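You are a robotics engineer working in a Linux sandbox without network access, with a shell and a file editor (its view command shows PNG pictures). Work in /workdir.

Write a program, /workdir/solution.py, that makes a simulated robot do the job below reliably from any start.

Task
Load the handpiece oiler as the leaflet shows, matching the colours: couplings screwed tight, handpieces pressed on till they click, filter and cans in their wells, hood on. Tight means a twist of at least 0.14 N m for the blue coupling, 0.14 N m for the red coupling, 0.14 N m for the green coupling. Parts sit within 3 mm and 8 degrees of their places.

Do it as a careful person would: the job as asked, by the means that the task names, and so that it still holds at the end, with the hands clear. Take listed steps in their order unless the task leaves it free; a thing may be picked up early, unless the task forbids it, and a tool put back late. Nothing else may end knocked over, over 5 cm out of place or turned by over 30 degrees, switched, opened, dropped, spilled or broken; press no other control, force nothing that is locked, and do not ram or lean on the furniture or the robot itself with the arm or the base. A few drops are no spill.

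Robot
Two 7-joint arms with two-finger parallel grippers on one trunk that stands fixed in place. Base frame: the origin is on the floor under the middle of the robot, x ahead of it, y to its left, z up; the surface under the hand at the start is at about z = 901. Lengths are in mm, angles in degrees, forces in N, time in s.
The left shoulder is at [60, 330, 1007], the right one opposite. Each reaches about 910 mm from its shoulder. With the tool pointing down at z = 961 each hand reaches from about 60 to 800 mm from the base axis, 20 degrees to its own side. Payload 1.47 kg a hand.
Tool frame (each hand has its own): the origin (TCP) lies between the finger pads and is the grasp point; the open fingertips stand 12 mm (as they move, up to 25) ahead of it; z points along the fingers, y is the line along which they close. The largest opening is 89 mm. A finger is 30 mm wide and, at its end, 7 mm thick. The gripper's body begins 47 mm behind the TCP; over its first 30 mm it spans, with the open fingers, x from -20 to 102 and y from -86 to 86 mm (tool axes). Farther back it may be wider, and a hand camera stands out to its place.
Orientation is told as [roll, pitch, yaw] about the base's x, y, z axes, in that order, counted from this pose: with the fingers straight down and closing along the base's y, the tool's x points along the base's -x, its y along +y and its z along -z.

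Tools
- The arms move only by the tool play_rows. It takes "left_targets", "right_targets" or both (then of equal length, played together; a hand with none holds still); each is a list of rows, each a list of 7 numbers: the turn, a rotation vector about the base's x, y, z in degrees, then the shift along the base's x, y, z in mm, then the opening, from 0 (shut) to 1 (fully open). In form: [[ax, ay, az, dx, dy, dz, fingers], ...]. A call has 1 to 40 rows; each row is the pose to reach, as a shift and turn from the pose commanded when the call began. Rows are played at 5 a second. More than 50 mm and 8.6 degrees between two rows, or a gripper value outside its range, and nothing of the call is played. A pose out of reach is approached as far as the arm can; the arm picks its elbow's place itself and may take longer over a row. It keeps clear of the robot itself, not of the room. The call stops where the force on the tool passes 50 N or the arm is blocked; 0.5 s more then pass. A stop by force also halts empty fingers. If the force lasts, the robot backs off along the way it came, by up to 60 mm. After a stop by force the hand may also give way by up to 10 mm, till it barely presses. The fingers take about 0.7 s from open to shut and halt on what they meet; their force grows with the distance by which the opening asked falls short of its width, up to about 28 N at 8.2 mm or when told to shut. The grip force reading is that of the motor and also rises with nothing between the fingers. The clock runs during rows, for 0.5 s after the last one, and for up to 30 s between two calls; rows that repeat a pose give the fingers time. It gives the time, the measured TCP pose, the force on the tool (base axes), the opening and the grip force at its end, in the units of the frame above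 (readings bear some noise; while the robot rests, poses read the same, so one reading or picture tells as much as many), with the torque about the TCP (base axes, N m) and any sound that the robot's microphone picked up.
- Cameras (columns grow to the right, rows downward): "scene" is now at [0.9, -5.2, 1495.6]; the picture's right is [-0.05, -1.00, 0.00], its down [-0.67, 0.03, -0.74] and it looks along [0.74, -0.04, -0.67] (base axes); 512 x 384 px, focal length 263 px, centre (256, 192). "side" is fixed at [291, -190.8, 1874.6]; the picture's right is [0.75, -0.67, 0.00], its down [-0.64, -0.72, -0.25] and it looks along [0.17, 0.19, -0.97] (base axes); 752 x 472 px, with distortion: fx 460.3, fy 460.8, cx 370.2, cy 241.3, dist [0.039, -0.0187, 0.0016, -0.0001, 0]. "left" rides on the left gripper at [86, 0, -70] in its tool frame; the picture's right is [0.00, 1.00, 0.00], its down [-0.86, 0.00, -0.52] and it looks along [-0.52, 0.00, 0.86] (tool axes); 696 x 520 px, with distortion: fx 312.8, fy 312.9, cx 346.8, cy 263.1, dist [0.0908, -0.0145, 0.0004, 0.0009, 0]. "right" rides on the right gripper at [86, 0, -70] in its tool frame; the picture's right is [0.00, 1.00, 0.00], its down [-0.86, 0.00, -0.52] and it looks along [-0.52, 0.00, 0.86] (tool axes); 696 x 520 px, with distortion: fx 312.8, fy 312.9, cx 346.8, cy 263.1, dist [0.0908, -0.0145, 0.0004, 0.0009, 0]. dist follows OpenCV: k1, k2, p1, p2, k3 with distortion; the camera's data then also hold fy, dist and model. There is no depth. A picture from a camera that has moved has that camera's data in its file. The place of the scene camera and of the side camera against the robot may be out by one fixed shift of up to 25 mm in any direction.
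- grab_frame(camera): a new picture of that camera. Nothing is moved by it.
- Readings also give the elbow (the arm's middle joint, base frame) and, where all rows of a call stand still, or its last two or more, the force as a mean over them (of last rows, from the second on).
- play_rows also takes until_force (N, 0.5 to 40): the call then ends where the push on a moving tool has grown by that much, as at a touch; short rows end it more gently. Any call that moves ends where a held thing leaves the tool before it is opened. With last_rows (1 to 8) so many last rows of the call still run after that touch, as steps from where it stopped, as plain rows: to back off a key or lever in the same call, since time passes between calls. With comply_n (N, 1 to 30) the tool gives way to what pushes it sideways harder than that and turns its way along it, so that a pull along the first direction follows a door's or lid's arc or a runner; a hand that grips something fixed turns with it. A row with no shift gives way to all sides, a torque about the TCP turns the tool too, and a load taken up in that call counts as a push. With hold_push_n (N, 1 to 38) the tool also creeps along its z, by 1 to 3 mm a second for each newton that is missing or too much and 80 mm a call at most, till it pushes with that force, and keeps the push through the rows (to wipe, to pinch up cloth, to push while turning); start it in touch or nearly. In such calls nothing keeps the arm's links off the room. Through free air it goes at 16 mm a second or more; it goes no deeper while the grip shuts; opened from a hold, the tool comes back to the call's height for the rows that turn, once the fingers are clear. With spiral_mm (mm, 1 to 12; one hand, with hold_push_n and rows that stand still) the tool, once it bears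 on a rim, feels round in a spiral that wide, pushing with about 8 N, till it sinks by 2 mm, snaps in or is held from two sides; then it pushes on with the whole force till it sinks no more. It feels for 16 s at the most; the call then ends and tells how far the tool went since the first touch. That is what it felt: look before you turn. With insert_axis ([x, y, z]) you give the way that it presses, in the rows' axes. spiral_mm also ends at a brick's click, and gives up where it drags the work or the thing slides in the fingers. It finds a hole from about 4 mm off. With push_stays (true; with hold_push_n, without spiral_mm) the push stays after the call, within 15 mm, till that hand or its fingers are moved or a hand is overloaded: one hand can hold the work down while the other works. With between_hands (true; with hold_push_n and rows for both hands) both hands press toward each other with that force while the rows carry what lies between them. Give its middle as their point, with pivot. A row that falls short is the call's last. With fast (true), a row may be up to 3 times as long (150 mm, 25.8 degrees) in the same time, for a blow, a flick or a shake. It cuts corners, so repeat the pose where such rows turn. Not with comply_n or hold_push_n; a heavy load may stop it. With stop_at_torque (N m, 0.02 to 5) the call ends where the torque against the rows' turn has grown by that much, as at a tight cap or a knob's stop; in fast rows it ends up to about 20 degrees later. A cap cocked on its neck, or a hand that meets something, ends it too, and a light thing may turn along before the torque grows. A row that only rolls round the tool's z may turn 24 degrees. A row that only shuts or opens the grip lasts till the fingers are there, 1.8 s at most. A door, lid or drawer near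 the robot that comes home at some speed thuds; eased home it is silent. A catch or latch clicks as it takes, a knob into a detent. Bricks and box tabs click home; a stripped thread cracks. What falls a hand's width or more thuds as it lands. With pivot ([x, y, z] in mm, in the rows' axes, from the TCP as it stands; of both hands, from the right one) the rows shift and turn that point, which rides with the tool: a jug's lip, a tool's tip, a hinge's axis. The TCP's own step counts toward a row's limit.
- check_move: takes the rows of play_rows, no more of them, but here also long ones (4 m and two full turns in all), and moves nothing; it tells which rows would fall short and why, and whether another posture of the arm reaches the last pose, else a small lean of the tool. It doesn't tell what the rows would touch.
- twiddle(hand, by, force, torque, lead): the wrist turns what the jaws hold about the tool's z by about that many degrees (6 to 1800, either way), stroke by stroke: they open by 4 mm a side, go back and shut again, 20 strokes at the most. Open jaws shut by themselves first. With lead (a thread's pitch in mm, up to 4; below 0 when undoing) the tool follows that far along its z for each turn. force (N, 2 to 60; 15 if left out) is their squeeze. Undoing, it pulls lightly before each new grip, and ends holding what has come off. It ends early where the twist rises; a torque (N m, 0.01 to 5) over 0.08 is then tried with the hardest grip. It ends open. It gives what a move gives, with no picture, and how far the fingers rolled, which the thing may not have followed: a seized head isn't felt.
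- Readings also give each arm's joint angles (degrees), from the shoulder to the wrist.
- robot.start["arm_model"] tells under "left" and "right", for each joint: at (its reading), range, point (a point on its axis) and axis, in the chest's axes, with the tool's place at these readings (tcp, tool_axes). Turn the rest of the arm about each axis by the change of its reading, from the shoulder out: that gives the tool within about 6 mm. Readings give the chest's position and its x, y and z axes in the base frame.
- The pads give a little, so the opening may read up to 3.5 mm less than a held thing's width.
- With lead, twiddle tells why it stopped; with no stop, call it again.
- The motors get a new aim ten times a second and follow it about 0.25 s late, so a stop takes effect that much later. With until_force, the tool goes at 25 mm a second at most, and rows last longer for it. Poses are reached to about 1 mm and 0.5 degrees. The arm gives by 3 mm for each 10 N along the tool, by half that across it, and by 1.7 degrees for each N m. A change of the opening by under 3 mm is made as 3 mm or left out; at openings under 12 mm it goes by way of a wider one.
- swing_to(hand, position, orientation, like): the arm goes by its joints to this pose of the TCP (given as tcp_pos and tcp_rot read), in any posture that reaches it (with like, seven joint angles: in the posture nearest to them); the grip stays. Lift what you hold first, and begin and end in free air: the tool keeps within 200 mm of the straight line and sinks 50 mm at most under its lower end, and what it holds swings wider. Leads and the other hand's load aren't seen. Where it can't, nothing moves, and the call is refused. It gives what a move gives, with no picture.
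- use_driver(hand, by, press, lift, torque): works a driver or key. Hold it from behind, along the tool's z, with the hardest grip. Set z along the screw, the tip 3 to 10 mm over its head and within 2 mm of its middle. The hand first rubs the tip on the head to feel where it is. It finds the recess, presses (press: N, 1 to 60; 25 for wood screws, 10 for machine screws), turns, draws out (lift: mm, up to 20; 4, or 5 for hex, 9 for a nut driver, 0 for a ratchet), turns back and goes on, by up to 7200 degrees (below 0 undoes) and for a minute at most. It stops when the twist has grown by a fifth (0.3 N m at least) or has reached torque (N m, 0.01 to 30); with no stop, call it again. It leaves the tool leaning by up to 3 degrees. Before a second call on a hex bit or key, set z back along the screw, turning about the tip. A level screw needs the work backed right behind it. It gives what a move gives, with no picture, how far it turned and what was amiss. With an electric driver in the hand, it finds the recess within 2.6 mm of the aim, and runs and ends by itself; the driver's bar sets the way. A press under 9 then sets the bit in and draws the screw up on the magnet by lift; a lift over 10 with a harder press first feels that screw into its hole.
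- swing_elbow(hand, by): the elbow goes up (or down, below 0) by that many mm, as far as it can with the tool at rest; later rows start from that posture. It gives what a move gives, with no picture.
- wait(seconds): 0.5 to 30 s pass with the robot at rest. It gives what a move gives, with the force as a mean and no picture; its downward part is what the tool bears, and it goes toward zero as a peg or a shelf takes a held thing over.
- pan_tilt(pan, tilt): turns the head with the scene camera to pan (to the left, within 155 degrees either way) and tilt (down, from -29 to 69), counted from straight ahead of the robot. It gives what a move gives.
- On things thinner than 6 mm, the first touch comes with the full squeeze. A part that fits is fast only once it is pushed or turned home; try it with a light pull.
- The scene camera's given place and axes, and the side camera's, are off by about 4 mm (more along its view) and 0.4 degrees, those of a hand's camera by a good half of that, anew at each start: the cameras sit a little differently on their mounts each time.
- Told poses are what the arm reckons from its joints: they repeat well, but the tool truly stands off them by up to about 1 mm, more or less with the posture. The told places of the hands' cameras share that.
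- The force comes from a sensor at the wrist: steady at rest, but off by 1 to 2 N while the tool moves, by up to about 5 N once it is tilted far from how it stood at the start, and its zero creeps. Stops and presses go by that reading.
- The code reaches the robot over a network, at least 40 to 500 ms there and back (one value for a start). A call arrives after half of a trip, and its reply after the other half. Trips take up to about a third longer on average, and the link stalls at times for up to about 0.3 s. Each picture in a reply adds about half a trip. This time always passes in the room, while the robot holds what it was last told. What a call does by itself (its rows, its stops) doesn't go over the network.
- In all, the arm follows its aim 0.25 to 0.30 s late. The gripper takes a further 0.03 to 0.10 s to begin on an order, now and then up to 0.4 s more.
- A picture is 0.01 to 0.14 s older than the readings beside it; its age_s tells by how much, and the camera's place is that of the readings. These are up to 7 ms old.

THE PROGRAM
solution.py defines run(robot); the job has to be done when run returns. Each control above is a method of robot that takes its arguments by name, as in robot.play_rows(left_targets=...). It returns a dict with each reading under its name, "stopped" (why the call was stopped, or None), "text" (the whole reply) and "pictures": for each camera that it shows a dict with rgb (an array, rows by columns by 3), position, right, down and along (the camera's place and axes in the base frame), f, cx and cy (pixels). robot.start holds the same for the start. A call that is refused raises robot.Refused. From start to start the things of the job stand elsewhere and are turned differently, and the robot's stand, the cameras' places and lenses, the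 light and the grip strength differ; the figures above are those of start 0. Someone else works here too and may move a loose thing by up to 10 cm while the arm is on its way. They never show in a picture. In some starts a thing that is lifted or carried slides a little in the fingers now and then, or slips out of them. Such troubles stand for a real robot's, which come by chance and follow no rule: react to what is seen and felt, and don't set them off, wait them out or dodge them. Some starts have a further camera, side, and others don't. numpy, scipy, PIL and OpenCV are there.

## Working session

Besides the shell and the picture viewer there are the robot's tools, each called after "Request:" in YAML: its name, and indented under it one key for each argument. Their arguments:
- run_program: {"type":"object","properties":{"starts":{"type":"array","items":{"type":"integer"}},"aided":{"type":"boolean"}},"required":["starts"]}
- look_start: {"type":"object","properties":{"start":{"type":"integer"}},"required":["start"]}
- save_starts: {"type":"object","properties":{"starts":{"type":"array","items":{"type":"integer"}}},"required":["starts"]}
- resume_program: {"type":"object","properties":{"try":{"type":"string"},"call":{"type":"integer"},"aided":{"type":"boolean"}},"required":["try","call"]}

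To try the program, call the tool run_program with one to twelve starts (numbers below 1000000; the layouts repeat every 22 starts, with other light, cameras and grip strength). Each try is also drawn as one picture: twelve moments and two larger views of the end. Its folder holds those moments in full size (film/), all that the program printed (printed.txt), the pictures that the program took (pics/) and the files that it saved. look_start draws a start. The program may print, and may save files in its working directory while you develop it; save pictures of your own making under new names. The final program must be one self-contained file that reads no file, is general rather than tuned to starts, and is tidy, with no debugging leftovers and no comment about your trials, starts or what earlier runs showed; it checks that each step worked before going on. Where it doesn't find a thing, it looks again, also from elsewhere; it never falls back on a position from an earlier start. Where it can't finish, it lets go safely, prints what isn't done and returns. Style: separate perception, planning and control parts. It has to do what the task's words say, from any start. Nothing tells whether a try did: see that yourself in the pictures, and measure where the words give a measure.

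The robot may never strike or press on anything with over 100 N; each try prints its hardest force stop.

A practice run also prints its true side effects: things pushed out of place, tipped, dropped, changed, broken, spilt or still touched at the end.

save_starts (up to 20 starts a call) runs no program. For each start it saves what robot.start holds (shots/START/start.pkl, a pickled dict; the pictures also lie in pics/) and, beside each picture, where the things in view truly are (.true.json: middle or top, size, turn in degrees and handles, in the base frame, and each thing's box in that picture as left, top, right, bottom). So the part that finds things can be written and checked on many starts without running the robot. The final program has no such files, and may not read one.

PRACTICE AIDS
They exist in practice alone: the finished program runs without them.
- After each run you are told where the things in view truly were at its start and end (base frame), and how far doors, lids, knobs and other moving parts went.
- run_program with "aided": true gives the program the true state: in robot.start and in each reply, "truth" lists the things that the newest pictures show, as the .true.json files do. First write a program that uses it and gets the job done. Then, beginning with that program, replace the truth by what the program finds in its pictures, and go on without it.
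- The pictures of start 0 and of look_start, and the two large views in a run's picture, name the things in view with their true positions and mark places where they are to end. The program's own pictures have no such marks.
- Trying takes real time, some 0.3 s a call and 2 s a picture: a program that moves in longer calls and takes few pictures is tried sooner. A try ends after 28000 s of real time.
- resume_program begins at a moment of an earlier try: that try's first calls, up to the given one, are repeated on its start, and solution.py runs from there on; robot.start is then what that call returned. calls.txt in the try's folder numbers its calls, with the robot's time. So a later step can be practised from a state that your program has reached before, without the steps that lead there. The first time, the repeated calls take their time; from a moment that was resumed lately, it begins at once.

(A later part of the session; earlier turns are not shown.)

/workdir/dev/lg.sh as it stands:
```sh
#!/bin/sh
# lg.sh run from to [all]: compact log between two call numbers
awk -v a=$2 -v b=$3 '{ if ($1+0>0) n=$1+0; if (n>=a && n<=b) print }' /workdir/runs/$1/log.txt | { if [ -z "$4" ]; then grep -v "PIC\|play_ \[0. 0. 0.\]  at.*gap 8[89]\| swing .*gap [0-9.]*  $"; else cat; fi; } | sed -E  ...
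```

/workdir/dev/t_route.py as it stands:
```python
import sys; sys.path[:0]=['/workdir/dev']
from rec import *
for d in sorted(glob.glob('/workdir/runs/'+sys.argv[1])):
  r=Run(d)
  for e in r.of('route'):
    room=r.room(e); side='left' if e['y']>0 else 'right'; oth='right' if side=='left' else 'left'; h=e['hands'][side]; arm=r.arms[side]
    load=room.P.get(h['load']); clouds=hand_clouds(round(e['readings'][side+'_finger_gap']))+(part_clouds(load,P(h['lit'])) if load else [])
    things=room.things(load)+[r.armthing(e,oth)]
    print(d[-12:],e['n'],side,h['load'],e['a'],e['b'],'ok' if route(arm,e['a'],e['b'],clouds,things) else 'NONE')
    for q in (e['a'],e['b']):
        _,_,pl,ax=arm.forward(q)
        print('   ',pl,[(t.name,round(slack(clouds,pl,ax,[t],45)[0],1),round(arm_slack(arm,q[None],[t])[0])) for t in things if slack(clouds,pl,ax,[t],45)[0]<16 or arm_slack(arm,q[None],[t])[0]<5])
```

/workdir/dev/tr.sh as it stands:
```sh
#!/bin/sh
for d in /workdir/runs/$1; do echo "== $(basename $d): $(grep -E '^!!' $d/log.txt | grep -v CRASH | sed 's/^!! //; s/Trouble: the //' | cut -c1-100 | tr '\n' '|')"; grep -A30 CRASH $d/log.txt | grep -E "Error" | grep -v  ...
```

Request:
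run_program:
  starts: [2,3,10,11,14,15,17,19,21,22,27,30]
  aided: true

```text
start 2: the program ran to its end; ended at 2000 s after 1049 calls; force stops 0; side effects: none; picture: runs/016_start2/film.png
truly, at the start (base frame, mm): oil can middle [589.0, 228.0, 956.0], turned -87.0 degrees; cleaner can middle [605.0, 310.0, 956.0], turned 166.0 degrees; mist filter middle [749.0, 343.0, 919.0], turned 116.0 degrees; splash hood middle [678.0, 289.0, 971.0], turned -87.0 degrees; blue coupling middle [494.0, 44.0, 912.0], turned 73.0 degrees; blue-ringed handpiece middle [652.0, -75.0, 950.0], turned -112.0 degrees; red coupling middle [717.0, -211.0, 912.0], turned 50.0 degrees; red-ringed handpiece middle [656.0, -137.0, 950.0], turned -87.0 degrees; green coupling middle [765.0, -188.0, 904.0], turned -73.0 degrees; green-ringed handpiece middle [659.0, -199.0, 950.0], turned -62.0 degrees; rumpled scrub top middle [571.0, 551.0, 935.0], its own corners (two of the hem, then the upper outer ends) [[584.0, 457.0, 895.0], [551.0, 560.0, 893.0], [704.0, 478.0, 904.0], [515.0, 479.0, 893.0]], the middle of its top edge [597.0, 663.0, 896.0], 12% lying open; folded scrub top middle [657.0, -407.0, 920.0]; folded scrub top middle [651.0, -402.0, 901.0]
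truly, at the end (base frame, mm): oil can middle [656.0, 135.0, 992.0], turned -83.0 degrees; cleaner can middle [663.0, 11.0, 992.0], turned 154.0 degrees; mist filter middle [660.0, 73.0, 963.0], turned 89.0 degrees; splash hood middle [572.0, 69.0, 1008.0], turned -87.0 degrees; blue coupling middle [570.0, 124.0, 960.0], turned -131.0 degrees; blue-ringed handpiece middle [573.0, 125.0, 1005.0], turned -87.0 degrees; red coupling middle [573.0, 68.0, 960.0], turned -92.0 degrees; red-ringed handpiece middle [576.0, 69.0, 1005.0], turned -88.0 degrees; green coupling middle [576.0, 13.0, 960.0], turned -171.0 degrees; green-ringed handpiece middle [579.0, 13.0, 1005.0], turned -87.0 degrees; rumpled scrub top middle [571.0, 551.0, 935.0], its own corners (two of the hem, then the upper outer ends) [[584.0, 457.0, 895.0], [551.0, 560.0, 893.0], [704.0, 478.0, 904.0], [515.0, 479.0, 893.0]], the middle of its top edge [597.0, 663.0, 896.0], 12% lying open

start 3: the program ran to its end; ended at 387 s after 200 calls; force stops 0; side effects: none; picture: runs/016_start3/film.png
truly, at the start (base frame, mm): oil can middle [579.0, 231.0, 977.0], turned -13.0 degrees; cleaner can middle [627.0, 415.0, 934.0], turned 4.0 degrees; mist filter middle [428.0, 308.0, 937.0], turned -5.0 degrees; splash hood middle [669.0, 249.0, 995.0], turned -89.0 degrees; blue coupling middle [748.0, -231.0, 921.0], turned 37.0 degrees; blue-ringed handpiece middle [628.0, -112.0, 971.0], turned -114.0 degrees; red coupling middle [420.0, 76.0, 921.0], turned -123.0 degrees; red-ringed handpiece middle [630.0, -174.0, 971.0], turned -89.0 degrees; green coupling middle [431.0, -39.0, 921.0], turned 78.0 degrees; green-ringed handpiece middle [630.0, -235.0, 971.0], turned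 -64.0 degrees; handpiece oiler middle [591.0, 34.0, 948.0], turned -89.0 degrees; handpiece board middle [585.0, 34.0, 922.0], turned -89.0 degrees
truly, at the end (base frame, mm): oil can middle [579.0, 231.0, 977.0], turned -13.0 degrees; cleaner can middle [627.0, 415.0, 934.0], turned 4.0 degrees; mist filter middle [428.0, 308.0, 937.0], turned -5.0 degrees; splash hood middle [669.0, 249.0, 995.0], turned -89.0 degrees; blue coupling middle [748.0, -231.0, 921.0], turned 37.0 degrees; blue-ringed handpiece middle [628.0, -112.0, 971.0], turned -114.0 degrees; red coupling middle [420.0, 76.0, 921.0], turned -123.0 degrees; red-ringed handpiece middle [630.0, -174.0, 971.0], turned -89.0 degrees; green coupling middle [431.0, -39.0, 921.0], turned 78.0 degrees; green-ringed handpiece middle [630.0, -235.0, 971.0], turned -64.0 degrees; rumpled scrub top middle [572.0, 518.0, 948.0], its own corners (two of the hem, then the upper outer ends) [[586.0, 418.0, 911.0], [550.0, 529.0, 909.0], [702.0, 444.0, 920.0], [511.0, 446.0, 908.0]], the middle of its top edge [601.0, 629.0, 912.0], 12% lying open; folded scrub top middle [619.0, -445.0, 936.0]; folded scrub top middle [612.0, -440.0, 917.0]

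start 10: the program ran to its end; ended at 1751 s after 865 calls; force stops 0; side effects: none; picture: runs/016_start10/film.png
truly, at the start (base frame, mm): oil can middle [585.0, 210.0, 963.0], turned 4.0 degrees; cleaner can middle [437.0, 204.0, 956.0], turned -4.0 degrees; mist filter middle [400.0, 310.0, 913.0], turned -79.0 degrees; splash hood middle [661.0, 293.0, 980.0], turned -81.0 degrees; blue coupling middle [762.0, -133.0, 919.0], turned 95.0 degrees; blue-ringed handpiece middle [670.0, -57.0, 957.0], turned -106.0 degrees; red coupling middle [628.0, -163.0, 919.0], turned -143.0 degrees; red-ringed handpiece middle [680.0, -116.0, 957.0], turned -81.0 degrees; green coupling middle [438.0, 109.0, 911.0], turned -151.0 degrees; green-ringed handpiece middle [688.0, -174.0, 957.0], turned -56.0 degrees; handpiece oiler middle [614.0, 78.0, 937.0], turned -81.0 degrees; handpiece board middle [609.0, 77.0, 912.0], turned -81.0 degrees; folded scrub top middle [709.0, -393.0, 926.0]; folded scrub top middle [702.0, -388.0, 907.0]
truly, at the end (base frame, mm): oil can middle [655.0, 148.0, 1001.0], turned 27.0 degrees; cleaner can middle [675.0, 23.0, 1001.0], turned -9.0 degrees; mist filter middle [665.0, 86.0, 972.0], turned -10.0 degrees; splash hood middle [577.0, 72.0, 1017.0], turned -81.0 degrees; blue coupling middle [568.0, 128.0, 968.0], turned 130.0 degrees; blue-ringed handpiece middle [571.0, 129.0, 1014.0], turned -76.0 degrees; red coupling middle [577.0, 72.0, 968.0], turned 97.0 degrees; red-ringed handpiece middle [580.0, 72.0, 1014.0], turned -80.0 degrees; green coupling middle [586.0, 15.0, 968.0], turned 139.0 degrees; green-ringed handpiece middle [589.0, 15.0, 1014.0], turned -86.0 degrees; rumpled scrub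 top middle [527.0, 552.0, 942.0], its own corners (two of the hem, then the upper outer ends) [[549.0, 460.0, 902.0], [506.0, 559.0, 900.0], [666.0, 492.0, 910.0], [478.0, 474.0, 899.0]], the middle of its top edge [541.0, 666.0, 903.0], 12% lying open

start 11: the program ran to its end; ended at 396 s after 206 calls; force stops 0; side effects: none; picture: runs/016_start11/film.png
truly, at the start (base frame, mm): oil can middle [578.0, 75.0, 963.0], turned -85.0 degrees; cleaner can middle [437.0, 86.0, 955.0], turned -152.0 degrees; mist filter middle [489.0, 194.0, 931.0], turned -90.0 degrees; splash hood middle [682.0, 138.0, 980.0], turned -82.0 degrees; blue coupling middle [842.0, -325.0, 907.0], turned 179.0 degrees; blue-ringed handpiece middle [683.0, -214.0, 956.0], turned -107.0 degrees; red coupling middle [485.0, -227.0, 907.0], turned 62.0 degrees; red-ringed handpiece middle [692.0, -273.0, 956.0], turned -82.0 degrees; green coupling middle [489.0, 3.0, 915.0], turned 16.0 degrees; green-ringed handpiece middle [700.0, -332.0, 956.0], turned -57.0 degrees; rumpled scrub top middle [548.0, 397.0, 937.0], its own corners (two of the hem, then the upper outer ends) [[569.0, 305.0, 897.0], [528.0, 405.0, 895.0], [687.0, 335.0, 905.0], [499.0, 321.0, 895.0]], the middle of its top edge [565.0, 511.0, 898.0], 12% lying open; handpiece oiler middle [628.0, -78.0, 934.0], turned -82.0 degrees; handpiece board middle [622.0, -79.0, 908.0], turned -82.0 degrees
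truly, at the end (base frame, mm): oil can middle [578.0, 75.0, 963.0], turned -85.0 degrees; cleaner can middle [437.0, 86.0, 955.0], turned -152.0 degrees; mist filter middle [489.0, 194.0, 931.0], turned -90.0 degrees; splash hood middle [682.0, 138.0, 980.0], turned -82.0 degrees; blue coupling middle [842.0, -325.0, 907.0], turned 179.0 degrees; blue-ringed handpiece middle [683.0, -214.0, 956.0], turned -107.0 degrees; red coupling middle [485.0, -227.0, 907.0], turned 62.0 degrees; red-ringed handpiece middle [692.0, -273.0, 956.0], turned -82.0 degrees; green coupling middle [489.0, 3.0, 915.0], turned 16.0 degrees; green-ringed handpiece middle [700.0, -332.0, 956.0], turned -57.0 degrees; rumpled scrub top middle [548.0, 397.0, 937.0], its own corners (two of the hem, then the upper outer ends) [[569.0, 305.0, 897.0], [528.0, 405.0, 895.0], [687.0, 335.0, 905.0], [499.0, 321.0, 895.0]], the middle of its top edge [565.0, 511.0, 898.0], 12% lying open

start 14: the program ran to its end; ended at 798 s after 400 calls; force stops 0; side effects: none; picture: runs/016_start14/film.png
truly, at the start (base frame, mm): oil can middle [648.0, 108.0, 970.0], turned -103.0 degrees; cleaner can middle [576.0, 155.0, 970.0], turned -148.0 degrees; mist filter middle [465.0, -123.0, 919.0], turned 82.0 degrees; splash hood middle [776.0, 106.0, 987.0], turned -98.0 degrees; blue coupling middle [710.0, -348.0, 925.0], turned 122.0 degrees; blue-ringed handpiece middle [678.0, -246.0, 964.0], turned -123.0 degrees; red coupling middle [550.0, -325.0, 925.0], turned -3.0 degrees; red-ringed handpiece middle [669.0, -307.0, 964.0], turned -98.0 degrees; green coupling middle [472.0, -282.0, 915.0], turned 133.0 degrees; green-ringed handpiece middle [660.0, -368.0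, 964.0], turned -73.0 degrees; rumpled scrub top middle [717.0, 384.0, 948.0], its own corners (two of the hem, then the upper outer ends) [[712.0, 290.0, 908.0], [700.0, 398.0, 906.0], [834.0, 287.0, 916.0], [648.0, 325.0, 905.0]], the middle of its top edge [765.0, 489.0, 909.0], 12% lying open
truly, at the end (base frame, mm): oil can middle [568.0, 101.0, 934.0], turned -90.0 degrees; cleaner can middle [573.0, 154.0, 970.0], turned -146.0 degrees; mist filter middle [465.0, -123.0, 919.0], turned 82.0 degrees; splash hood middle [657.0, 189.0, 960.0], turned -99.0 degrees; blue coupling middle [633.0, -31.0, 979.0], turned 129.0 degrees; blue-ringed handpiece middle [678.0, -246.0, 964.0], turned -123.0 degrees; red coupling middle [551.0, -327.0, 925.0], turned -70.0 degrees; red-ringed handpiece middle [669.0, -307.0, 964.0], turned -98.0 degrees; green coupling middle [472.0, -282.0, 915.0], turned 133.0 degrees; green-ringed handpiece middle [394.0, 1.0, 952.0], turned -73.0 degrees; folded scrub top middle [616.0, -572.0, 932.0]; folded scrub top middle [610.0, -566.0, 913.0]

start 15: the program ran to its end; ended at 2090 s after 993 calls; force stops 0; side effects: none; picture: runs/016_start15/film.png
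truly, at the start (base frame, mm): oil can middle [538.0, 298.0, 964.0], turned 92.0 degrees; cleaner can middle [375.0, 509.0, 921.0], turned 15.0 degrees; mist filter middle [392.0, 298.0, 914.0], turned 97.0 degrees; splash hood middle [650.0, 378.0, 980.0], turned -84.0 degrees; blue coupling middle [487.0, -114.0, 912.0], turned -90.0 degrees; blue-ringed handpiece middle [641.0, 29.0, 958.0], turned -109.0 degrees; red coupling middle [434.0, 85.0, 910.0], turned -119.0 degrees; red-ringed handpiece middle [648.0, -29.0, 958.0], turned -84.0 degrees; green coupling middle [454.0, -30.0, 912.0], turned -83.0 degrees; green-ringed handpiece middle [654.0, -88.0, 958.0], turned -59.0 degrees; handpiece oiler middle [591.0, 166.0, 938.0], turned -84.0 degrees; handpiece board middle [585.0, 165.0, 914.0], turned -84.0 degrees
truly, at the end (base frame, mm): oil can middle [635.0, 233.0, 1001.0], turned 99.0 degrees; cleaner can middle [648.0, 109.0, 1001.0], turned -166.0 degrees; mist filter middle [640.0, 171.0, 972.0], turned -134.0 degrees; splash hood middle [554.0, 161.0, 1017.0], turned -84.0 degrees; blue coupling middle [548.0, 218.0, 969.0], turned -122.0 degrees; blue-ringed handpiece middle [551.0, 218.0, 1014.0], turned -81.0 degrees; red coupling middle [554.0, 162.0, 969.0], turned -153.0 degrees; red-ringed handpiece middle [557.0, 162.0, 1014.0], turned -81.0 degrees; green coupling middle [560.0, 105.0, 969.0], turned -1.0 degrees; green-ringed handpiece middle [564.0, 106.0, 1014.0], turned -89.0 degrees; rumpled scrub top middle [525.0, 644.0, 942.0], its own corners (two of the hem, then the upper outer ends) [[546.0, 551.0, 903.0], [506.0, 652.0, 901.0], [664.0, 579.0, 911.0], [476.0, 568.0, 901.0]], the middle of its top edge [547.0, 757.0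, 904.0], 12% lying open

start 17: the program ran to its end; ended at 1490 s after 776 calls; force stops 0; side effects: none; picture: runs/016_start17/film.png
truly, at the start (base frame, mm): oil can middle [594.0, 162.0, 966.0], turned -93.0 degrees; cleaner can middle [444.0, 132.0, 959.0], turned 169.0 degrees; mist filter middle [469.0, 5.0, 936.0], turned -2.0 degrees; splash hood middle [693.0, 212.0, 983.0], turned -93.0 degrees; blue coupling middle [532.0, -263.0, 921.0], turned 169.0 degrees; blue-ringed handpiece middle [626.0, -138.0, 960.0], turned -118.0 degrees; red coupling middle [472.0, -69.0, 921.0], turned -168.0 degrees; red-ringed handpiece middle [623.0, -198.0, 960.0], turned -93.0 degrees; green coupling middle [420.0, -221.0, 914.0], turned 179.0 degrees; green-ringed handpiece middle [619.0, -258.0, 960.0], turned -68.0 degrees; handpiece oiler middle [599.0, 8.0, 939.0], turned -93.0 degrees; handpiece board middle [593.0, 8.0, 914.0], turned -93.0 degrees
truly, at the end (base frame, mm): oil can middle [654.0, 68.0, 1004.0], turned -97.0 degrees; cleaner can middle [647.0, -59.0, 1004.0], turned 149.0 degrees; mist filter middle [650.0, 4.0, 974.0], turned 10.0 degrees; splash hood middle [560.0, 10.0, 1021.0], turned -93.0 degrees; blue coupling middle [564.0, 68.0, 971.0], turned -111.0 degrees; blue-ringed handpiece middle [568.0, 68.0, 1018.0], turned -90.0 degrees; red coupling middle [561.0, 10.0, 971.0], turned -81.0 degrees; red-ringed handpiece middle [564.0, 9.0, 1017.0], turned -94.0 degrees; green coupling middle [558.0, -48.0, 971.0], turned -96.0 degrees; green-ringed handpiece middle [561.0, -49.0, 1018.0], turned -94.0 degrees; folded scrub top middle [592.0, -472.0, 929.0]; rumpled scrub top middle [613.0, 490.0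, 944.0], its own corners (two of the hem, then the upper outer ends) [[616.0, 395.0, 904.0], [595.0, 501.0, 902.0], [737.0, 402.0, 912.0], [550.0, 424.0, 902.0]], the middle of its top edge [652.0, 598.0, 905.0], 12% lying open; folded scrub top middle [586.0, -466.0, 910.0]

start 19: the program ran to its end; ended at 1783 s after 886 calls; force stops 0; side effects: none; picture: runs/016_start19/film.png
truly, at the start (base frame, mm): oil can middle [613.0, 36.0, 972.0], turned -158.0 degrees; cleaner can middle [481.0, -88.0, 964.0], turned -50.0 degrees; mist filter middle [465.0, -184.0, 935.0], turned 64.0 degrees; splash hood middle [750.0, 1.0, 988.0], turned -100.0 degrees; blue coupling middle [450.0, -259.0, 920.0], turned -95.0 degrees; blue-ringed handpiece middle [642.0, -332.0, 966.0], turned -125.0 degrees; red coupling middle [676.0, -485.0, 928.0], turned -103.0 degrees; red-ringed handpiece middle [631.0, -390.0, 966.0], turned -100.0 degrees; green coupling middle [564.0, -416.0, 928.0], turned 37.0 degrees; green-ringed handpiece middle [620.0, -448.0, 966.0], turned -75.0 degrees; handpiece oiler middle [632.0, -186.0, 946.0], turned -100.0 degrees; handpiece board middle [626.0, -185.0, 922.0], turned -100.0 degrees; rumpled scrub top middle [705.0, 290.0, 951.0], its own corners (two of the hem, then the upper outer ends) [[696.0, 196.0, 911.0], [688.0, 304.0, 909.0], [818.0, 188.0, 920.0], [634.0, 233.0, 909.0]], the middle of its top edge [757.0, 393.0, 912.0], 12% lying open
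truly, at the end (base frame, mm): oil can middle [693.0, -134.0, 1009.0], turned -169.0 degrees; cleaner can middle [671.0, -257.0, 1009.0], turned -74.0 degrees; mist filter middle [682.0, -196.0, 980.0], turned 98.0 degrees; splash hood middle [596.0, -180.0, 1025.0], turned 80.0 degrees; blue coupling middle [606.0, -124.0, 977.0], turned 171.0 degrees; blue-ringed handpiece middle [609.0, -125.0, 1022.0], turned -97.0 degrees; red coupling middle [595.0, -180.0, 977.0], turned -142.0 degrees; red-ringed handpiece middle [599.0, -181.0, 1022.0], turned -102.0 degrees; green coupling middle [585.0, -236.0, 977.0], turned 163.0 degrees; green-ringed handpiece middle [588.0, -236.0, 1022.0], turned -102.0 degrees; folded scrub top middle [566.0, -662.0, 936.0]; folded scrub top middle [561.0, -656.0, 917.0]

start 21: the program ran to its end; ended at 1480 s after 745 calls; force stops 0; side effects: none; picture: runs/016_start21/film.png
truly, at the start (base frame, mm): oil can middle [603.0, 228.0, 958.0], turned -26.0 degrees; cleaner can middle [543.0, 341.0, 958.0], turned 172.0 degrees; mist filter middle [439.0, 163.0, 907.0], turned -86.0 degrees; splash hood middle [699.0, 284.0, 974.0], turned -83.0 degrees; blue coupling middle [485.0, -56.0, 905.0], turned 152.0 degrees; blue-ringed handpiece middle [694.0, -76.0, 952.0], turned -108.0 degrees; red coupling middle [568.0, -204.0, 913.0], turned 49.0 degrees; red-ringed handpiece middle [702.0, -137.0, 952.0], turned -83.0 degrees; green coupling middle [443.0, 56.0, 905.0], turned -99.0 degrees; green-ringed handpiece middle [709.0, -197.0, 952.0], turned -58.0 degrees; handpiece oiler middle [642.0, 64.0, 931.0], turned -83.0 degrees; handpiece board middle [636.0, 63.0, 906.0], turned -83.0 degrees
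truly, at the end (base frame, mm): oil can middle [686.0, 134.0, 996.0], turned -35.0 degrees; cleaner can middle [701.0, 6.0, 996.0], turned 149.0 degrees; mist filter middle [693.0, 70.0, 966.0], turned -95.0 degrees; splash hood middle [604.0, 60.0, 1012.0], turned -83.0 degrees; blue coupling middle [597.0, 117.0, 963.0], turned -176.0 degrees; blue-ringed handpiece middle [600.0, 117.0, 1009.0], turned -82.0 degrees; red coupling middle [604.0, 59.0, 963.0], turned -70.0 degrees; red-ringed handpiece middle [607.0, 60.0, 1009.0], turned -82.0 degrees; green coupling middle [611.0, 2.0, 963.0], turned -35.0 degrees; green-ringed handpiece middle [614.0, 2.0, 1009.0], turned -85.0 degrees; rumpled scrub top middle [571.0, 541.0, 936.0], its own corners (two of the hem, then the upper outer ends) [[591.0, 449.0, 896.0], [551.0, 549.0, 894.0], [709.0, 476.0, 904.0], [520.0, 465.0, 894.0]], the middle of its top edge [590.0, 654.0, 897.0], 12% lying open

start 22: the program ran to its end; ended at 2002 s after 1045 calls; force stops 0; side effects: none; picture: runs/016_start22/film.png
truly, at the start (base frame, mm): oil can middle [602.0, 87.0, 963.0], turned -95.0 degrees; cleaner can middle [447.0, 62.0, 955.0], turned 175.0 degrees; mist filter middle [515.0, 195.0, 935.0], turned -177.0 degrees; splash hood middle [700.0, 134.0, 978.0], turned -95.0 degrees; blue coupling middle [438.0, -26.0, 913.0], turned -79.0 degrees; blue-ringed handpiece middle [626.0, -210.0, 958.0], turned -120.0 degrees; red coupling middle [438.0, -249.0, 918.0], turned 139.0 degrees; red-ringed handpiece middle [622.0, -269.0, 958.0], turned -95.0 degrees; green coupling middle [456.0, -328.0, 921.0], turned 170.0 degrees; green-ringed handpiece middle [617.0, -329.0, 958.0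], turned -70.0 degrees; handpiece oiler middle [603.0, -65.0, 938.0], turned -95.0 degrees; handpiece board middle [598.0, -65.0, 916.0], turned -95.0 degrees
truly, at the end (base frame, mm): oil can middle [656.0, -10.0, 998.0], turned -114.0 degrees; cleaner can middle [647.0, -128.0, 998.0], turned -10.0 degrees; mist filter middle [652.0, -70.0, 970.0], turned -122.0 degrees; splash hood middle [568.0, -63.0, 1014.0], turned 86.0 degrees; blue coupling middle [572.0, -9.0, 967.0], turned 3.0 degrees; blue-ringed handpiece middle [575.0, -10.0, 1011.0], turned -94.0 degrees; red coupling middle [568.0, -63.0, 967.0], turned -53.0 degrees; red-ringed handpiece middle [571.0, -63.0, 1011.0], turned -90.0 degrees; green coupling middle [564.0, -117.0, 967.0], turned -33.0 degrees; green-ringed handpiece middle [567.0, -117.0, 1011.0], turned -98.0 degrees; folded scrub top middle [586.0, -545.0, 930.0]; folded scrub top middle [580.0, -539.0, 911.0]; rumpled scrub top middle [628.0, 416.0, 945.0], its own corners (two of the hem, then the upper outer ends) [[629.0, 322.0, 905.0], [610.0, 428.0, 903.0], [750.0, 325.0, 913.0], [563.0, 352.0, 902.0]], the middle of its top edge [669.0, 523.0, 906.0], 12% lying open

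start 27: the program ran to its end; ended at 1484 s after 734 calls; force stops 0; side effects: none; picture: runs/016_start27/film.png
truly, at the start (base frame, mm): oil can middle [594.0, 173.0, 977.0], turned -92.0 degrees; cleaner can middle [372.0, 146.0, 931.0], turned -86.0 degrees; mist filter middle [544.0, 303.0, 946.0], turned -89.0 degrees; splash hood middle [675.0, 230.0, 994.0], turned 82.0 degrees; blue coupling middle [438.0, -195.0, 923.0], turned -24.0 degrees; blue-ringed handpiece middle [635.0, -123.0, 970.0], turned -117.0 degrees; red coupling middle [506.0, -178.0, 930.0], turned 143.0 degrees; red-ringed handpiece middle [633.0, -183.0, 970.0], turned -92.0 degrees; green coupling middle [485.0, 36.0, 930.0], turned -160.0 degrees; green-ringed handpiece middle [631.0, -242.0, 970.0], turned -67.0 degrees; handpiece oiler middle [603.0, 20.0, 949.0], turned -92.0 degrees; handpiece board middle [597.0, 20.0, 923.0], turned -92.0 degrees
truly, at the end (base frame, mm): oil can middle [658.0, 85.0, 1016.0], turned -123.0 degrees; cleaner can middle [654.0, -48.0, 1016.0], turned -84.0 degrees; mist filter middle [657.0, 18.0, 985.0], turned -121.0 degrees; splash hood middle [563.0, 20.0, 1033.0], turned 89.0 degrees; blue coupling middle [565.0, 81.0, 982.0], turned 152.0 degrees; blue-ringed handpiece middle [568.0, 81.0, 1030.0], turned -94.0 degrees; red coupling middle [563.0, 21.0, 982.0], turned 107.0 degrees; red-ringed handpiece middle [567.0, 21.0, 1030.0], turned -92.0 degrees; green coupling middle [562.0, -39.0, 982.0], turned 151.0 degrees; green-ringed handpiece middle [565.0, -39.0, 1030.0], turned -92.0 degrees; rumpled scrub top middle [603.0, 502.0, 953.0], its own corners (two of the hem, then the upper outer ends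) [[609.0, 408.0, 913.0], [585.0, 513.0, 911.0], [730.0, 418.0, 921.0], [542.0, 435.0, 910.0]], the middle of its top edge [639.0, 612.0, 914.0], 12% lying open; folded scrub top middle [610.0, -460.0, 937.0]; folded scrub top middle [604.0, -454.0, 918.0]

start 30: the program ran to its end; ended at 1437 s after 749 calls; force stops 0; side effects: none; picture: runs/016_start30/film.png
truly, at the start (base frame, mm): oil can middle [650.0, 244.0, 956.0], turned 31.0 degrees; cleaner can middle [637.0, 360.0, 956.0], turned 101.0 degrees; mist filter middle [475.0, 282.0, 907.0], turned 85.0 degrees; splash hood middle [742.0, 261.0, 972.0], turned -95.0 degrees; blue coupling middle [499.0, 84.0, 913.0], turned 47.0 degrees; blue-ringed handpiece middle [660.0, -99.0, 950.0], turned -120.0 degrees; red coupling middle [488.0, -207.0, 913.0], turned -26.0 degrees; red-ringed handpiece middle [655.0, -162.0, 950.0], turned -95.0 degrees; green coupling middle [551.0, -194.0, 913.0], turned 25.0 degrees; green-ringed handpiece middle [649.0, -224.0, 950.0], turned -70.0 degrees; folded scrub top middle [614.0, -427.0, 921.0]; folded scrub top middle [608.0, -421.0, 902.0]; handpiece oiler middle [637.0, 53.0, 930.0], turned -95.0 degrees
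truly, at the end (base frame, mm): oil can middle [693.0, 110.0, 993.0], turned 26.0 degrees; cleaner can middle [681.0, -14.0, 993.0], turned 66.0 degrees; mist filter middle [687.0, 48.0, 964.0], turned 104.0 degrees; splash hood middle [601.0, 56.0, 1009.0], turned -95.0 degrees; blue coupling middle [606.0, 111.0, 961.0], turned -138.0 degrees; blue-ringed handpiece middle [609.0, 111.0, 1006.0], turned -95.0 degrees; red coupling middle [601.0, 56.0, 961.0], turned -144.0 degrees; red-ringed handpiece middle [604.0, 55.0, 1006.0], turned -96.0 degrees; green coupling middle [596.0, 0.0, 961.0], turned -173.0 degrees; green-ringed handpiece middle [599.0, 0.0, 1006.0], turned -94.0 degrees; folded scrub top middle [614.0, -427.0, 921.0]; folded scrub top middle [608.0, -421.0, 902.0]
```

```bash
cd /workdir; sh dev/tr.sh '016*'; tail -3 runs/016_start14/printed.txt | cut -c1-600
```

```text
== 016_start10: 865 The oiler is loaded.|865 calls 865 sim 1751 s real 2292 s cpu 192 done 10|
== 016_start11: 34 Trouble: there is no way to get hold of the blue coupling.|68 Trouble: there is no way to get hold of the blue coupling.|102 Trouble: there is no way to get hold of the blue coupling.|136 Trouble: there is no way to get hold of the blue coupling.|170 Trouble: there is no way to get hold of the blue coupling.|205 Trouble: there is no way to get hold of the blue coupling.|206 Not loaded: blue coupling, red coupling, green coupling, blue handpiece, red handpiece, green ha|206 calls 206 sim 396 s real 532 s cpu 132 done 0|
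== 016_start14: 80 right hand has no free way.|122 right hand has no free way.|213 blue coupling isn't where it was.|322 blue coupling isn't where it was.|359 left arm fell short of its goal (None).|398 blue coupling isn't where it was.|400 Not loaded: blue coupling, red coupling, green coupling, blue handpiece, red handpiece, green ha|400 calls 400 sim 798 s real 1006 s cpu 169 done 0|
== 016_start15: 137 fingers shut to 18 mm, not to the 34 mm of the red coupling.|715 green handpiece can't be turned the right way.|993 The oiler is loaded.|993 calls 993 sim 2090 s real 2672 s cpu 232 done 10|
== 016_start17: 702 mist filter isn't where it was.|776 The oiler is loaded.|776 calls 776 sim 1490 s real 1997 s cpu 150 done 10|
== 016_start19: 173 red coupling isn't where it was.|812 splash hood doesn't go into its place.|886 The oiler is loaded.|886 calls 886 sim 1783 s real 2450 s cpu 192 done 10|
== 016_start2: 145 red coupling slipped out of the fingers.|926 splash hood doesn't go into its place.|973 splash hood isn't where it was.|1049 The oiler is loaded.|1049 calls 1049 sim 2000 s real 2762 s cpu 251 done 10|
== 016_start21: 41 fingers shut to 0 mm, not to the 26 mm of the blue coupling.|745 The oiler is loaded.|745 calls 745 sim 1480 s real 2009 s cpu 158 done 10|
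== 016_start22: 637 green handpiece can't be turned the right way.|927 splash hood doesn't go into its place.|968 left arm fell short of its goal (None).|969 left arm fell short of its goal (stopped (left hand): the held thing left the tool; the commande|1045 The oiler is loaded.|1045 calls 1045 sim 2002 s real 2695 s cpu 208 done 10|
== 016_start27: 734 The oiler is loaded.|734 calls 734 sim 1484 s real 2047 s cpu 148 done 10|
== 016_start3: 33 Trouble: there is no way to get hold of the blue coupling.|65 Trouble: there is no way to get hold of the blue coupling.|97 Trouble: there is no way to get hold of the blue coupling.|130 Trouble: there is no way to get hold of the blue coupling.|165 Trouble: there is no way to get hold of the blue coupling.|199 Trouble: there is no way to get hold of the blue coupling.|200 Not loaded: blue coupling, red coupling, green coupling, blue handpiece, red handpiece, green ha|200 calls 200 sim 387 s real 478 s cpu 89 done 0|
== 016_start30: 749 The oiler is loaded.|749 calls 749 sim 1437 s real 1977 s cpu 148 done 10|
```

View /workdir/runs/016_start14/film.png

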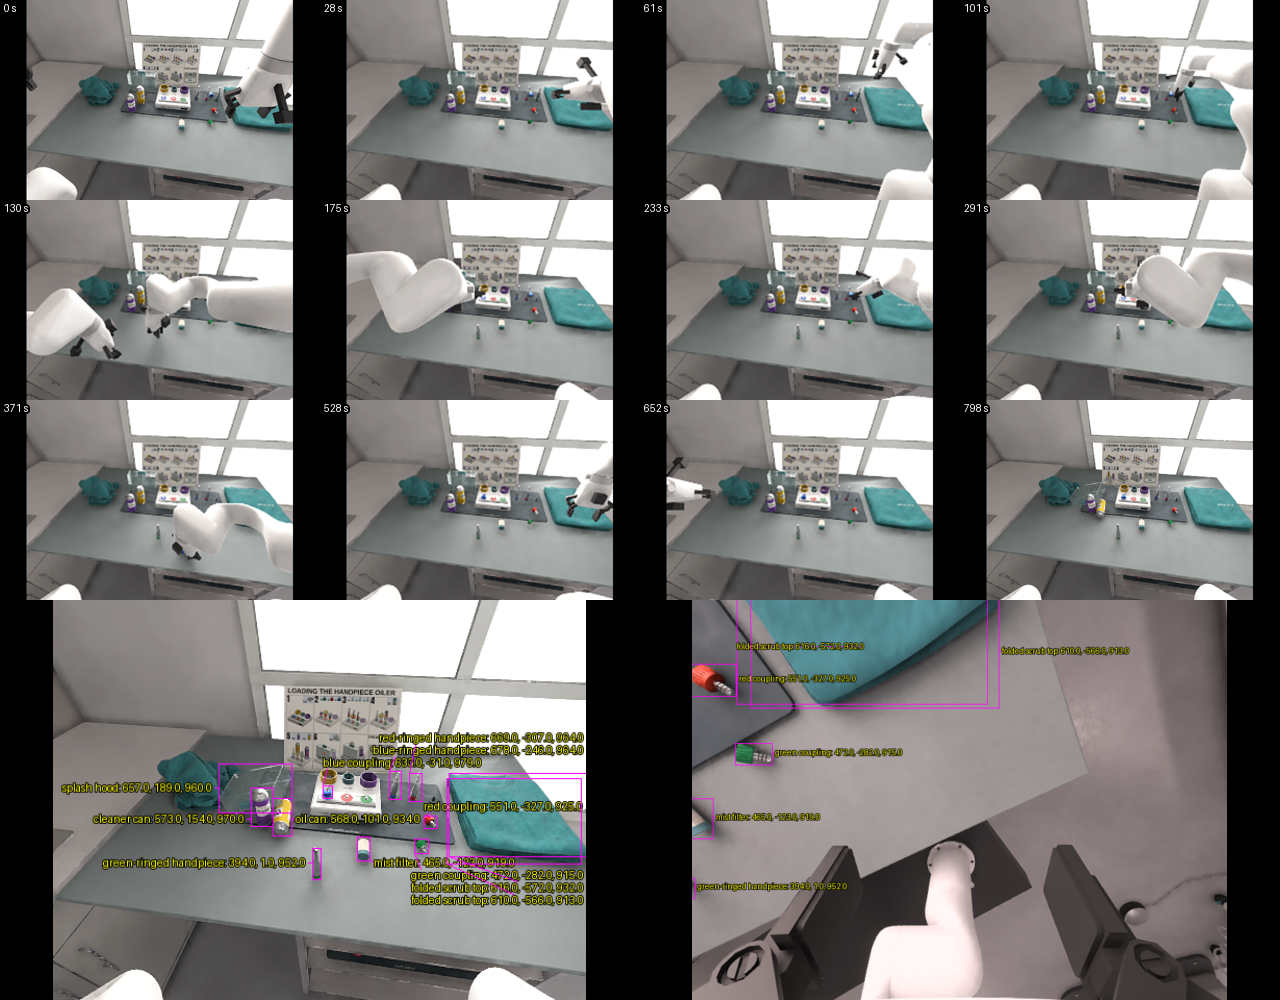

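```bash
cd /workdir && sh dev/lg.sh 016_start14 345 362 all | grep -v "PIC\|^ find \|find_part" | cut -c1-150; sh dev/lg.sh 016_start14 205 213 | tail -8;  python3 dev/t_route.py '016*'
```

```text
347 680 r swing at [562.4 -306.9 1170.1] [0.0 35.0 -179.9] q [4 -20 0 118 -3 47 4] gap 88.3 
 find_oiler (array([662.2 -94.8 910.]) -8.1 np.float64(1.003))
350 700 r swing at [325.8 -469.4 1067.0] [0.1 -0.1 165.1] q [-26 -35 -1 132 -1 83 -12] gap 88.3 
353 705 r swing at [293.2 -425.0 1054.9] [0.2 -29.8 -104.9] q [6 -43 0 141 -28 92 -68] gap 88.3 
356 709 r swing at [300.1 -519.8 1200.3] [0.1 10.0 144.8] q [-37 -36 -1 112 0 93 -3] gap 88.3 
357 713 l swing at [554.2 454.4 1172.0] [0.3 20.2 -170.6] q [-16 -8 0 99 2 69 -6] gap 88.8 
358 715 l swing at [736.8 214.9 1079.0] [0.0 29.5 164.9] q [8 20 1 84 4 47 -8] gap 88.8 
359 716 l swing at [803.8 191.1 1056.4] [2.2 32.3 165.3] q [8 35 2 66 5 47 -8] gap 85.6 
!! 359 Trouble: the left arm fell short of its goal (None).
360 718 l swing at [597.5 457.7 1180.7] [0.9 21.3 -171.3] q [-13 0 -2 89 3 70 -7] gap 88.8 
361 720 l swing at [300.7 520.3 1199.1] [0.1 9.9 -145.1] q [-38 -35 -1 112 0 93 -3] gap 88.8 
362 723 l swing at [412.7 359.5 1170.3] [0.0 44.9 -179.8] q [-7 -56 0 146 7 46 -10] gap 88.8 
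205 436 r play_ [-22.3 17.5 49.1] at [596.6 -2.9 1034.9] [-0.5 -60.2 -37.4] F [-0.4 0.3 0.4] gap 41.5 
 find_part sure 0.00
 find_part sure 0.09
 find blue coupling None
 find_part sure 0.00
 find_part sure 0.09
 find blue coupling None
!! 213 Trouble: the blue coupling isn't where it was.
/016_start14 80 right None [ -0.8  14.2  -3.2  86.6  14.9  72.8 112.5] [-5.6 37.3 -0.1 60.3 10.1 81.7 92.8] NONE
    [[ 640.4 -313.9 1059.9]] []
    [[ 709.2 -353.1  996.9]] [('red handpiece', np.float64(15.8), 173)]
/016_start14 122 right blue coupling [-3.6 37.8 -2.4 61.1 11.5 81.  90.3] [ 47.1 -27.9   0.1 141.4 -10.6  68.1 -78.7] NONE
    [[ 709.9 -346.7  987. ]] []
    [[ 307.4 -116.9  979.4]] []
/016_start14 122 right blue coupling [-3.6 37.8 -2.4 61.1 11.5 81.  90.3] [ 41.4 -19.6   0.  132.3  -1.9  77.  -10.4] NONE
    [[ 709.9 -346.7  987. ]] []
    [[ 312.3 -117.   983.7]] []
/016_start17 290 left None [ 1.3  5.5  5.5 95.1 14.9 78.1 93.8] [ 43.2 -26.1  -0.  147.9 -86.8  24.2 101.5] NONE
    [[ 563.8  212.4 1070. ]] []
    [[ 422.3   33.3 1042.2]] []
/016_start17 385 left None [ 49.5 -17.4   2.2 140.1 -84.6  31.1 104.7] [-38.9 -35.4   0.  112.2   0.7  93.2  -3.8] NONE
    [[ 419.2  -23.6 1042.7]] []
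    [[ 300.  520. 1200.]] []
/016_start22 149 left None [ 14.6  -4.1   3.6 106.8  13.7  69.4 119.3] [ 50.2 -20.7  -0.  142.3 -89.9  17.4 100.4] NONE
    [[ 513.4  129.8 1074.7]] []
    [[ 379.6  -51.9 1051.1]] []
/016_start30 523 left None [ 45.7 -11.9   2.1 135.5 -88.4  27.8 106.3] [-38.9 -35.4   0.  112.2   0.7  93.2  -3.8] NONE
    [[ 451.1  -30.  1038.2]] [('arm', np.float64(4.5), 108)]
    [[ 300.  520. 1200.]] []
```

```bash
cd /workdir && awk '{ if ($1+0>0) n=$1+0; if ($1=="find" && ($2=="splash" || ($2=="blue" && $3=="coupling")) && $4!="None" || $1=="find_held" || $1=="next_move") print n,$0 }' runs/016_start14/log.txt | cut -c1-200 | sed 's/  */ /g'; sh dev/lg.sh 016_start14 196 204 | grep -v anchor | cut -c1-150
```

```text
27 find splash hood foot [773. 103.9 912.7] tilt 0.0 az 0 yaw -7.6 | TRUE(27) err [-3. -2.1 0.2] tilt 0 yaw -8 (0.5s)
27 find blue coupling foot [ 692.1 -345.4 922.5] tilt 90.0 az -9 yaw -8.7 | TRUE(27) err [-0.5 -0. -2.5] tilt 90 yaw -148 (0.5s)
34 find blue coupling foot [ 692. -344.4 922.5] tilt 90.0 az -7 yaw -7.2 | TRUE(34) err [-0.6 1.3 -2.5] tilt 90 yaw -148 (0.3s)
34 next_move green handpiece: r lean 0 cam 37 open 30 -> r lean 0 cam 37 open 30 seat False merit 2.3 (2.9s)
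66 find_held green handpiece sure 0.76 slid [-2. -0.1 -1.6] 0.0 foot [389.1 -0.8 915.5] tilt 0.0 az 46 yaw 16.2 | TRUE(66) err [-1. 0.1 0.2] tilt 0 yaw 17 (0.1s)
79 find blue coupling foot [ 693.4 -341.5 922.5] tilt 90.0 az -10 yaw 170.1 | TRUE(79) err [ 0.7 0.5 -2.5] tilt 90 yaw 171 (0.3s)
79 next_move blue coupling: r lean 9 cam -99 open 51 -> r lean 9 cam 140 open 51 seat False merit 1.9 (7.3s)
107 find splash hood foot [772.5 103.6 913.2] tilt 0.0 az 0 yaw -8.1 | TRUE(107) err [-3.5 -2.4 0.6] tilt 0 yaw -8 (0.4s)
107 find blue coupling foot [ 692.3 -342.9 922.5] tilt 90.0 az -8 yaw 171.8 | TRUE(107) err [-0.3 -0.4 -2.5] tilt 90 yaw 171 (0.5s)
114 find blue coupling foot [ 691.9 -342.1 922.5] tilt 90.0 az -8 yaw 172.4 | TRUE(114) err [-0.6 0.6 -2.5] tilt 90 yaw 171 (0.3s)
114 next_move blue coupling: r lean 9 cam -97 open 51 -> r lean 9 cam 130 open 51 seat False merit 2.1 (0.6s)
152 find splash hood foot [771.8 103. 913.9] tilt 0.0 az 0 yaw -8.4 | TRUE(152) err [-4.2 -3. 1.3] tilt 0 yaw -8 (0.5s)
152 find blue coupling foot [ 693.5 -342.7 922.5] tilt 90.0 az -7 yaw 172.5 | TRUE(152) err [-0.1 -0. -2.5] tilt 90 yaw 172 (0.5s)
159 find blue coupling foot [ 693.7 -341.4 922.5] tilt 90.0 az -6 yaw -6.2 | TRUE(159) err [ 0.1 1.7 -2.5] tilt 90 yaw 172 (0.3s)
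159 next_move blue coupling: r lean 9 cam 83 open 51 -> r lean 9 cam -49 open 51 seat False merit 2.2 (6.8s)
181 find blue coupling foot [ 323.1 -109.5 914.8] tilt 90.0 az -140 yaw 40.3 | TRUE(181) err [-0.3 0.1 -2.2] tilt 90 yaw 39 (0.3s)
181 next_move blue coupling: r lean 29 cam 40 open 41 -> r lean 59 cam 141 open 41 seat True merit 0.4 (1.2s)
199 find_held blue coupling sure 0.70 slid [-2.1 0.1 3.7] 0.1 foot [636.6 -34.5 976.9] tilt 0.0 az -97 yaw 142.2 seatoff [ 4.1 -2.4 21.9] | TRUE(199) err [ 3.6 -3.6 0.5] tilt 2 yaw -141 (0.1s)
240 find splash hood foot [771.6 101.9 914.5] tilt 0.0 az 0 yaw -8.0 | TRUE(240) err [-4.4 -4.1 2. ] tilt 0 yaw -8 (0.5s)
314 find blue coupling foot [591.2 -2.2 964.8] tilt 0.0 az 0 yaw 0.0 | TRUE(314) err [-41.8 28.8 3.3] tilt 0 yaw -141 (0.2s)
349 find splash hood foot [729.8 -50. 958.7] tilt 90.0 az 32 yaw -148.5 | TRUE(349) err [ 17.2 -117.1 -28.3] tilt 0 yaw -8 (1.0s)
386 find splash hood foot [731.6 176.1 953.6] tilt 90.0 az 171 yaw -9.0 | TRUE(386) err [ 1.1 -1.2 -6.4] tilt 90 yaw -9 (0.6s)
392 find blue coupling foot [629.8 -2.4 948.1] tilt 0.0 az 0 yaw 0.0 | TRUE(392) err [ -3.2 28.6 -13.3] tilt 0 yaw -141 (0.5s)
 find_held blue coupling sure 0.70 slid [-2.1 0.1 3.7] 0.1 foot [636.6 -34.5 976.9] tilt 0.0 az -97 yaw 142.2 seatoff [4.1 -2.4 21.9] | TRUE(199) err 
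200 418 r play_ [-3.4 3. 0.4] uf8 at [615.6 -17.5 1000.7] [0.0 -59.8 -38.1] F [-0.5 0.5 -0.1] gap 25.6 
201 421 r play_ [0. 0. -21.5] uf4 at [615.6 -17.4 991.3] [0.0 -59.9 -38.1] F [-0.3 0.3 1.2] gap 25.6 STOPF
202 429 r play_ [0. 0. 0.] {'hold_push_n': 8 'spiral_mm': 3 'insert_axis': [0 0 -1]} at [619.0 -20.3 985.2] [-0.6 -60.3 -37.4] F [-0.1 0.5 1.4] gap 25
203 430 r play_ [0. 0. 0.] at [619.0 -20.3 985.1] [-0.6 -60.3 -37.4] F [-0.1 0.1 0.4] gap 41.5 
```

```bash
cd /workdir && f(){ awk -v a=$2 -v b=$3 '{ if ($1+0>0) n=$1+0; if (n>=a && n<=b) print }' runs/$1/log.txt | grep -v "PIC\|swing\|anchor" | sed -E 's/stopped in row.*/STOP/; s/\{.until_force.: ([0-9]+).0\}/uf\1/; s/\{.hold_push.*-1\]\}/SPIRAL/; s/, / /g; s/  +/ /g; s/\[ /[/g; s/ \([0-9.]+s\)$//; s/splash hood //; s/(at \[[^]]*\]) \[[^]]*\]/\1/' | cut -c1-210; }; f 016_start19 760 800; echo; f 016_start2 880 912 | tail -12; echo; f 016_start22 890 920 | tail -11
```

```text
 find_held sure 0.85 slid [8.8 0. -6.9] 0.3 foot [598.7 -178.5 981.1] tilt 0.3 az -148 yaw -10.2 seatoff [2.3 0.9 29.9] | TRUE(768) err [1.4 0.2 7.8] tilt 0 yaw -10
769 1570 r play_ [-1.8 -0. -10.5] uf8 at [590.5 -177.8 1117.9] F [-0.4 0.4 -2.6] [0.0 -0.04 -0.07] gap 46.7 
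 find_held sure 0.87 slid [1.4 -0. -1. ] 0.0 foot [597.1 -178.5 972.1] tilt 0.2 az -140 yaw -10.3 seatoff [0.7 0.6 20.9] | TRUE(777) err [1.9 0.3 8.8] tilt 0 yaw -10
778 1579 r play_ [-0.4 0.4 -1.7] uf8 at [589.6 -177.7 1116.4] F [-0.5 0.3 -2.6] [0.0 -0.06 -0.06] gap 46.7 
779 1582 r play_ [0. 0. -22.] uf4 at [590.1 -178.4 1107.3] F [-0.4 0.5 -1.2] [-0.12 -0.12 -0.16] gap 46.7 STOP
780 1599 r play_ [0. 0. 0.] SPIRAL at [590.4 -179.0 1106.1] F [1.6 5.0 4.6] [-0.17 -0.06 0.74] gap 47.1 {'the right tool went since the first touch': [0.2 -0.8 -1.2]}
781 1600 r play_ [0. 0. 4.3] at [590.0 -179.8 1106.5] F [2.6 5.1 0.4] [-0.01 -0.31 0.76] gap 47.1 
782 1601 r play_ [0. 0. 1.8] at [590.3 -180.0 1106.5] F [1.6 4.2 -1.1] [0.18 -0.32 0.87] gap 47.1 
783 1602 r play_ [-0.3 2.2 9.5] at [589.3 -182.3 1115.2] F [-0.7 0.7 -2.6] [-0.03 -0.09 -0.09] gap 47.1 
 find_held sure 0.73 slid [0.5 -0. -1.1] 0.0 foot [594.6 -182.8 970.5] tilt 0.2 az -12 yaw -12.7 seatoff [-0.9 -4.1 19.4] | TRUE(791) err [-0.1 1.1 8.3] tilt 1 yaw -10
792 1611 r play_ [1.2 3.7 -0. ] uf8 at [590.7 -178.6 1116.1] F [-1.3 -0.2 -2.6] [0.07 -0.14 0.01] gap 47.1 
793 1612 r play_ [0. 0. -22.] uf4 at [590.6 -178.5 1113.6] F [-0.7 0.5 -1.3] [-0.1 -0.08 -0.06] gap 47.1 STOP
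794 1620 r play_ [0. 0. 0.] SPIRAL at [590.5 -181.6 1107.4] F [-0.2 2.5 -1.1] [0.07 -0.1 -0.11] gap 47.1 STOP
795 1621 r play_ [0. 3. 7.8] at [590.9 -179.2 1114.9] F [-0.7 0.6 -2.7] [-0.02 -0.1 -0.08] gap 47.1 

884 1700 l play_ [0. 0. -21.8] uf4 at [572.2 68.4 1096.2] F [2.1 -1.4 0.6] [0.11 0.08 0.16] gap 46.4 STOP
885 1717 l play_ [0. 0. 0.] SPIRAL at [571.6 69.0 1096.2] F [1.4 -6.8 8.4] [0.15 0.47 -0.19] gap 46.4 {'the left tool went since the first touch': [-0.4 0.6 0.1]}
886 1718 l play_ [0. 0. 5.3] at [571.4 69.9 1096.2] F [1.2 -6.1 3.2] [0.05 0.39 0.17] gap 46.4 
887 1719 l play_ [0. 0. 2.2] at [571.3 70.4 1096.5] F [1.5 -5.9 0.3] [-0.18 0.23 0.08] gap 46.4 
888 1720 l play_ [0.1 -2.2 14.7] at [573.1 72.0 1110.7] F [0.9 -1.6 -0.5] [0.23 0.21 0.08] gap 46.4 
 find_held sure 0.90 slid [1.1 0.3 -1.1] 0.0 foot [575.5 73.4 955.3] tilt 0.7 az -82 yaw 3.1 seatoff [2.3 5.4 19.7] | TRUE(899) err [1.6 -0.5 2.7] tilt 1 yaw 3
900 1735 l play_ [-2.2 -3.8 -0.4] uf8 at [571.5 68.0 1110.8] F [0.9 -1.6 -0.2] [0.23 0.21 0.07] gap 46.4 
901 1739 l play_ [0. 0. -21.8] uf4 at [571.7 68.5 1096.1] F [1.9 -1.9 1.0] [0.13 0.18 0.17] gap 46.4 STOP
902 1756 l play_ [0. 0. 0.] SPIRAL at [569.0 68.0 1096.1] F [4.4 -1.2 8.2] [0.4 -0.03 -0.07] gap 46.4 {'the left tool went since the first touch': [-2.5 -0.6 0.1]}
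903 1757 l play_ [0. 0. 5.] at [568.4 67.8 1096.3] F [3.3 -1.1 3.1] [0.19 -0.09 -0.18] gap 46.4 
904 1758 l play_ [0. 0. 2.] at [568.2 67.8 1096.3] F [4.1 -1.2 1.1] [0.07 -0.13 -0.19] gap 46.4 
905 1760 l play_ [2.7 0.4 14. ] at [569.9 68.5 1109.9] F [1.1 -1.3 -0.5] [0.19 0.24 0.06] gap 46.4 

894 1738 l play_ [0. 0. 4.3] at [563.8 -61.7 1094.8] F [0.9 -4.4 1.3] [-0.13 -0.02 -0.04] gap 44.8 
895 1739 l play_ [0. 0. 1.8] at [564.5 -61.5 1094.8] F [0.7 -3.7 -0.8] [-0.23 -0.04 -0.07] gap 44.8 
896 1740 l play_ [-0.9 -1.1 12.9] at [564.5 -60.0 1106.7] F [0.1 -0.3 -2.0] [0.09 0.0 0.01] gap 44.8 
 find_held sure 0.93 slid [1.4 0.1 -1.2] 0.0 foot [569.2 -59.1 962.8] tilt 0.5 az -112 yaw -4.1 seatoff [1.6 4.1 19.3] | TRUE(905) err [1. -0.8 5.6] tilt 1 yaw -5
906 1751 l play_ [-0.4 -0. -1.7] uf8 at [563.9 -59.5 1104.9] F [0.1 -0.2 -1.8] [0.06 0.01 0.01] gap 44.8 
907 1753 l play_ [0. 0. -21.6] uf4 at [564.1 -59.4 1101.6] F [0.4 -0.4 -0.7] [-0.05 0.01 0.03] gap 44.8 STOP
908 1758 l play_ [0. 0. 0.] SPIRAL at [563.2 -62.6 1094.3] F [0.6 -0.6 -0.1] [0.02 0.04 -0.03] gap 44.4 STOP
909 1759 l play_ [-0. -0. 11.7] at [563.5 -62.2 1105.7] F [0.1 -0.4 -1.8] [0.1 0.01 0.03] gap 44.4 
 find_held sure 0.91 slid [-0.1 0.1 0.3] 0.0 foot [568.3 -63. 961.5] tilt 0.3 az 157 yaw -4.4 seatoff [1. 0.3 17.9] | TRUE(918) err [1. 0.2 5.3] tilt 0 yaw -5
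919 1770 l play_ [-0.1 0.1 0.2] uf8 at [563.5 -62.1 1105.6] F [0.1 -0.4 -1.8] [0.1 0.01 0.02] gap 44.4 
920 1774 l play_ [0. 0. -21.6] uf4 at [563.6 -62.4 1094.4] F [1.4 -0.4 -0.7] [0.07 -0.19 0.11] gap 44.4 STOP
```

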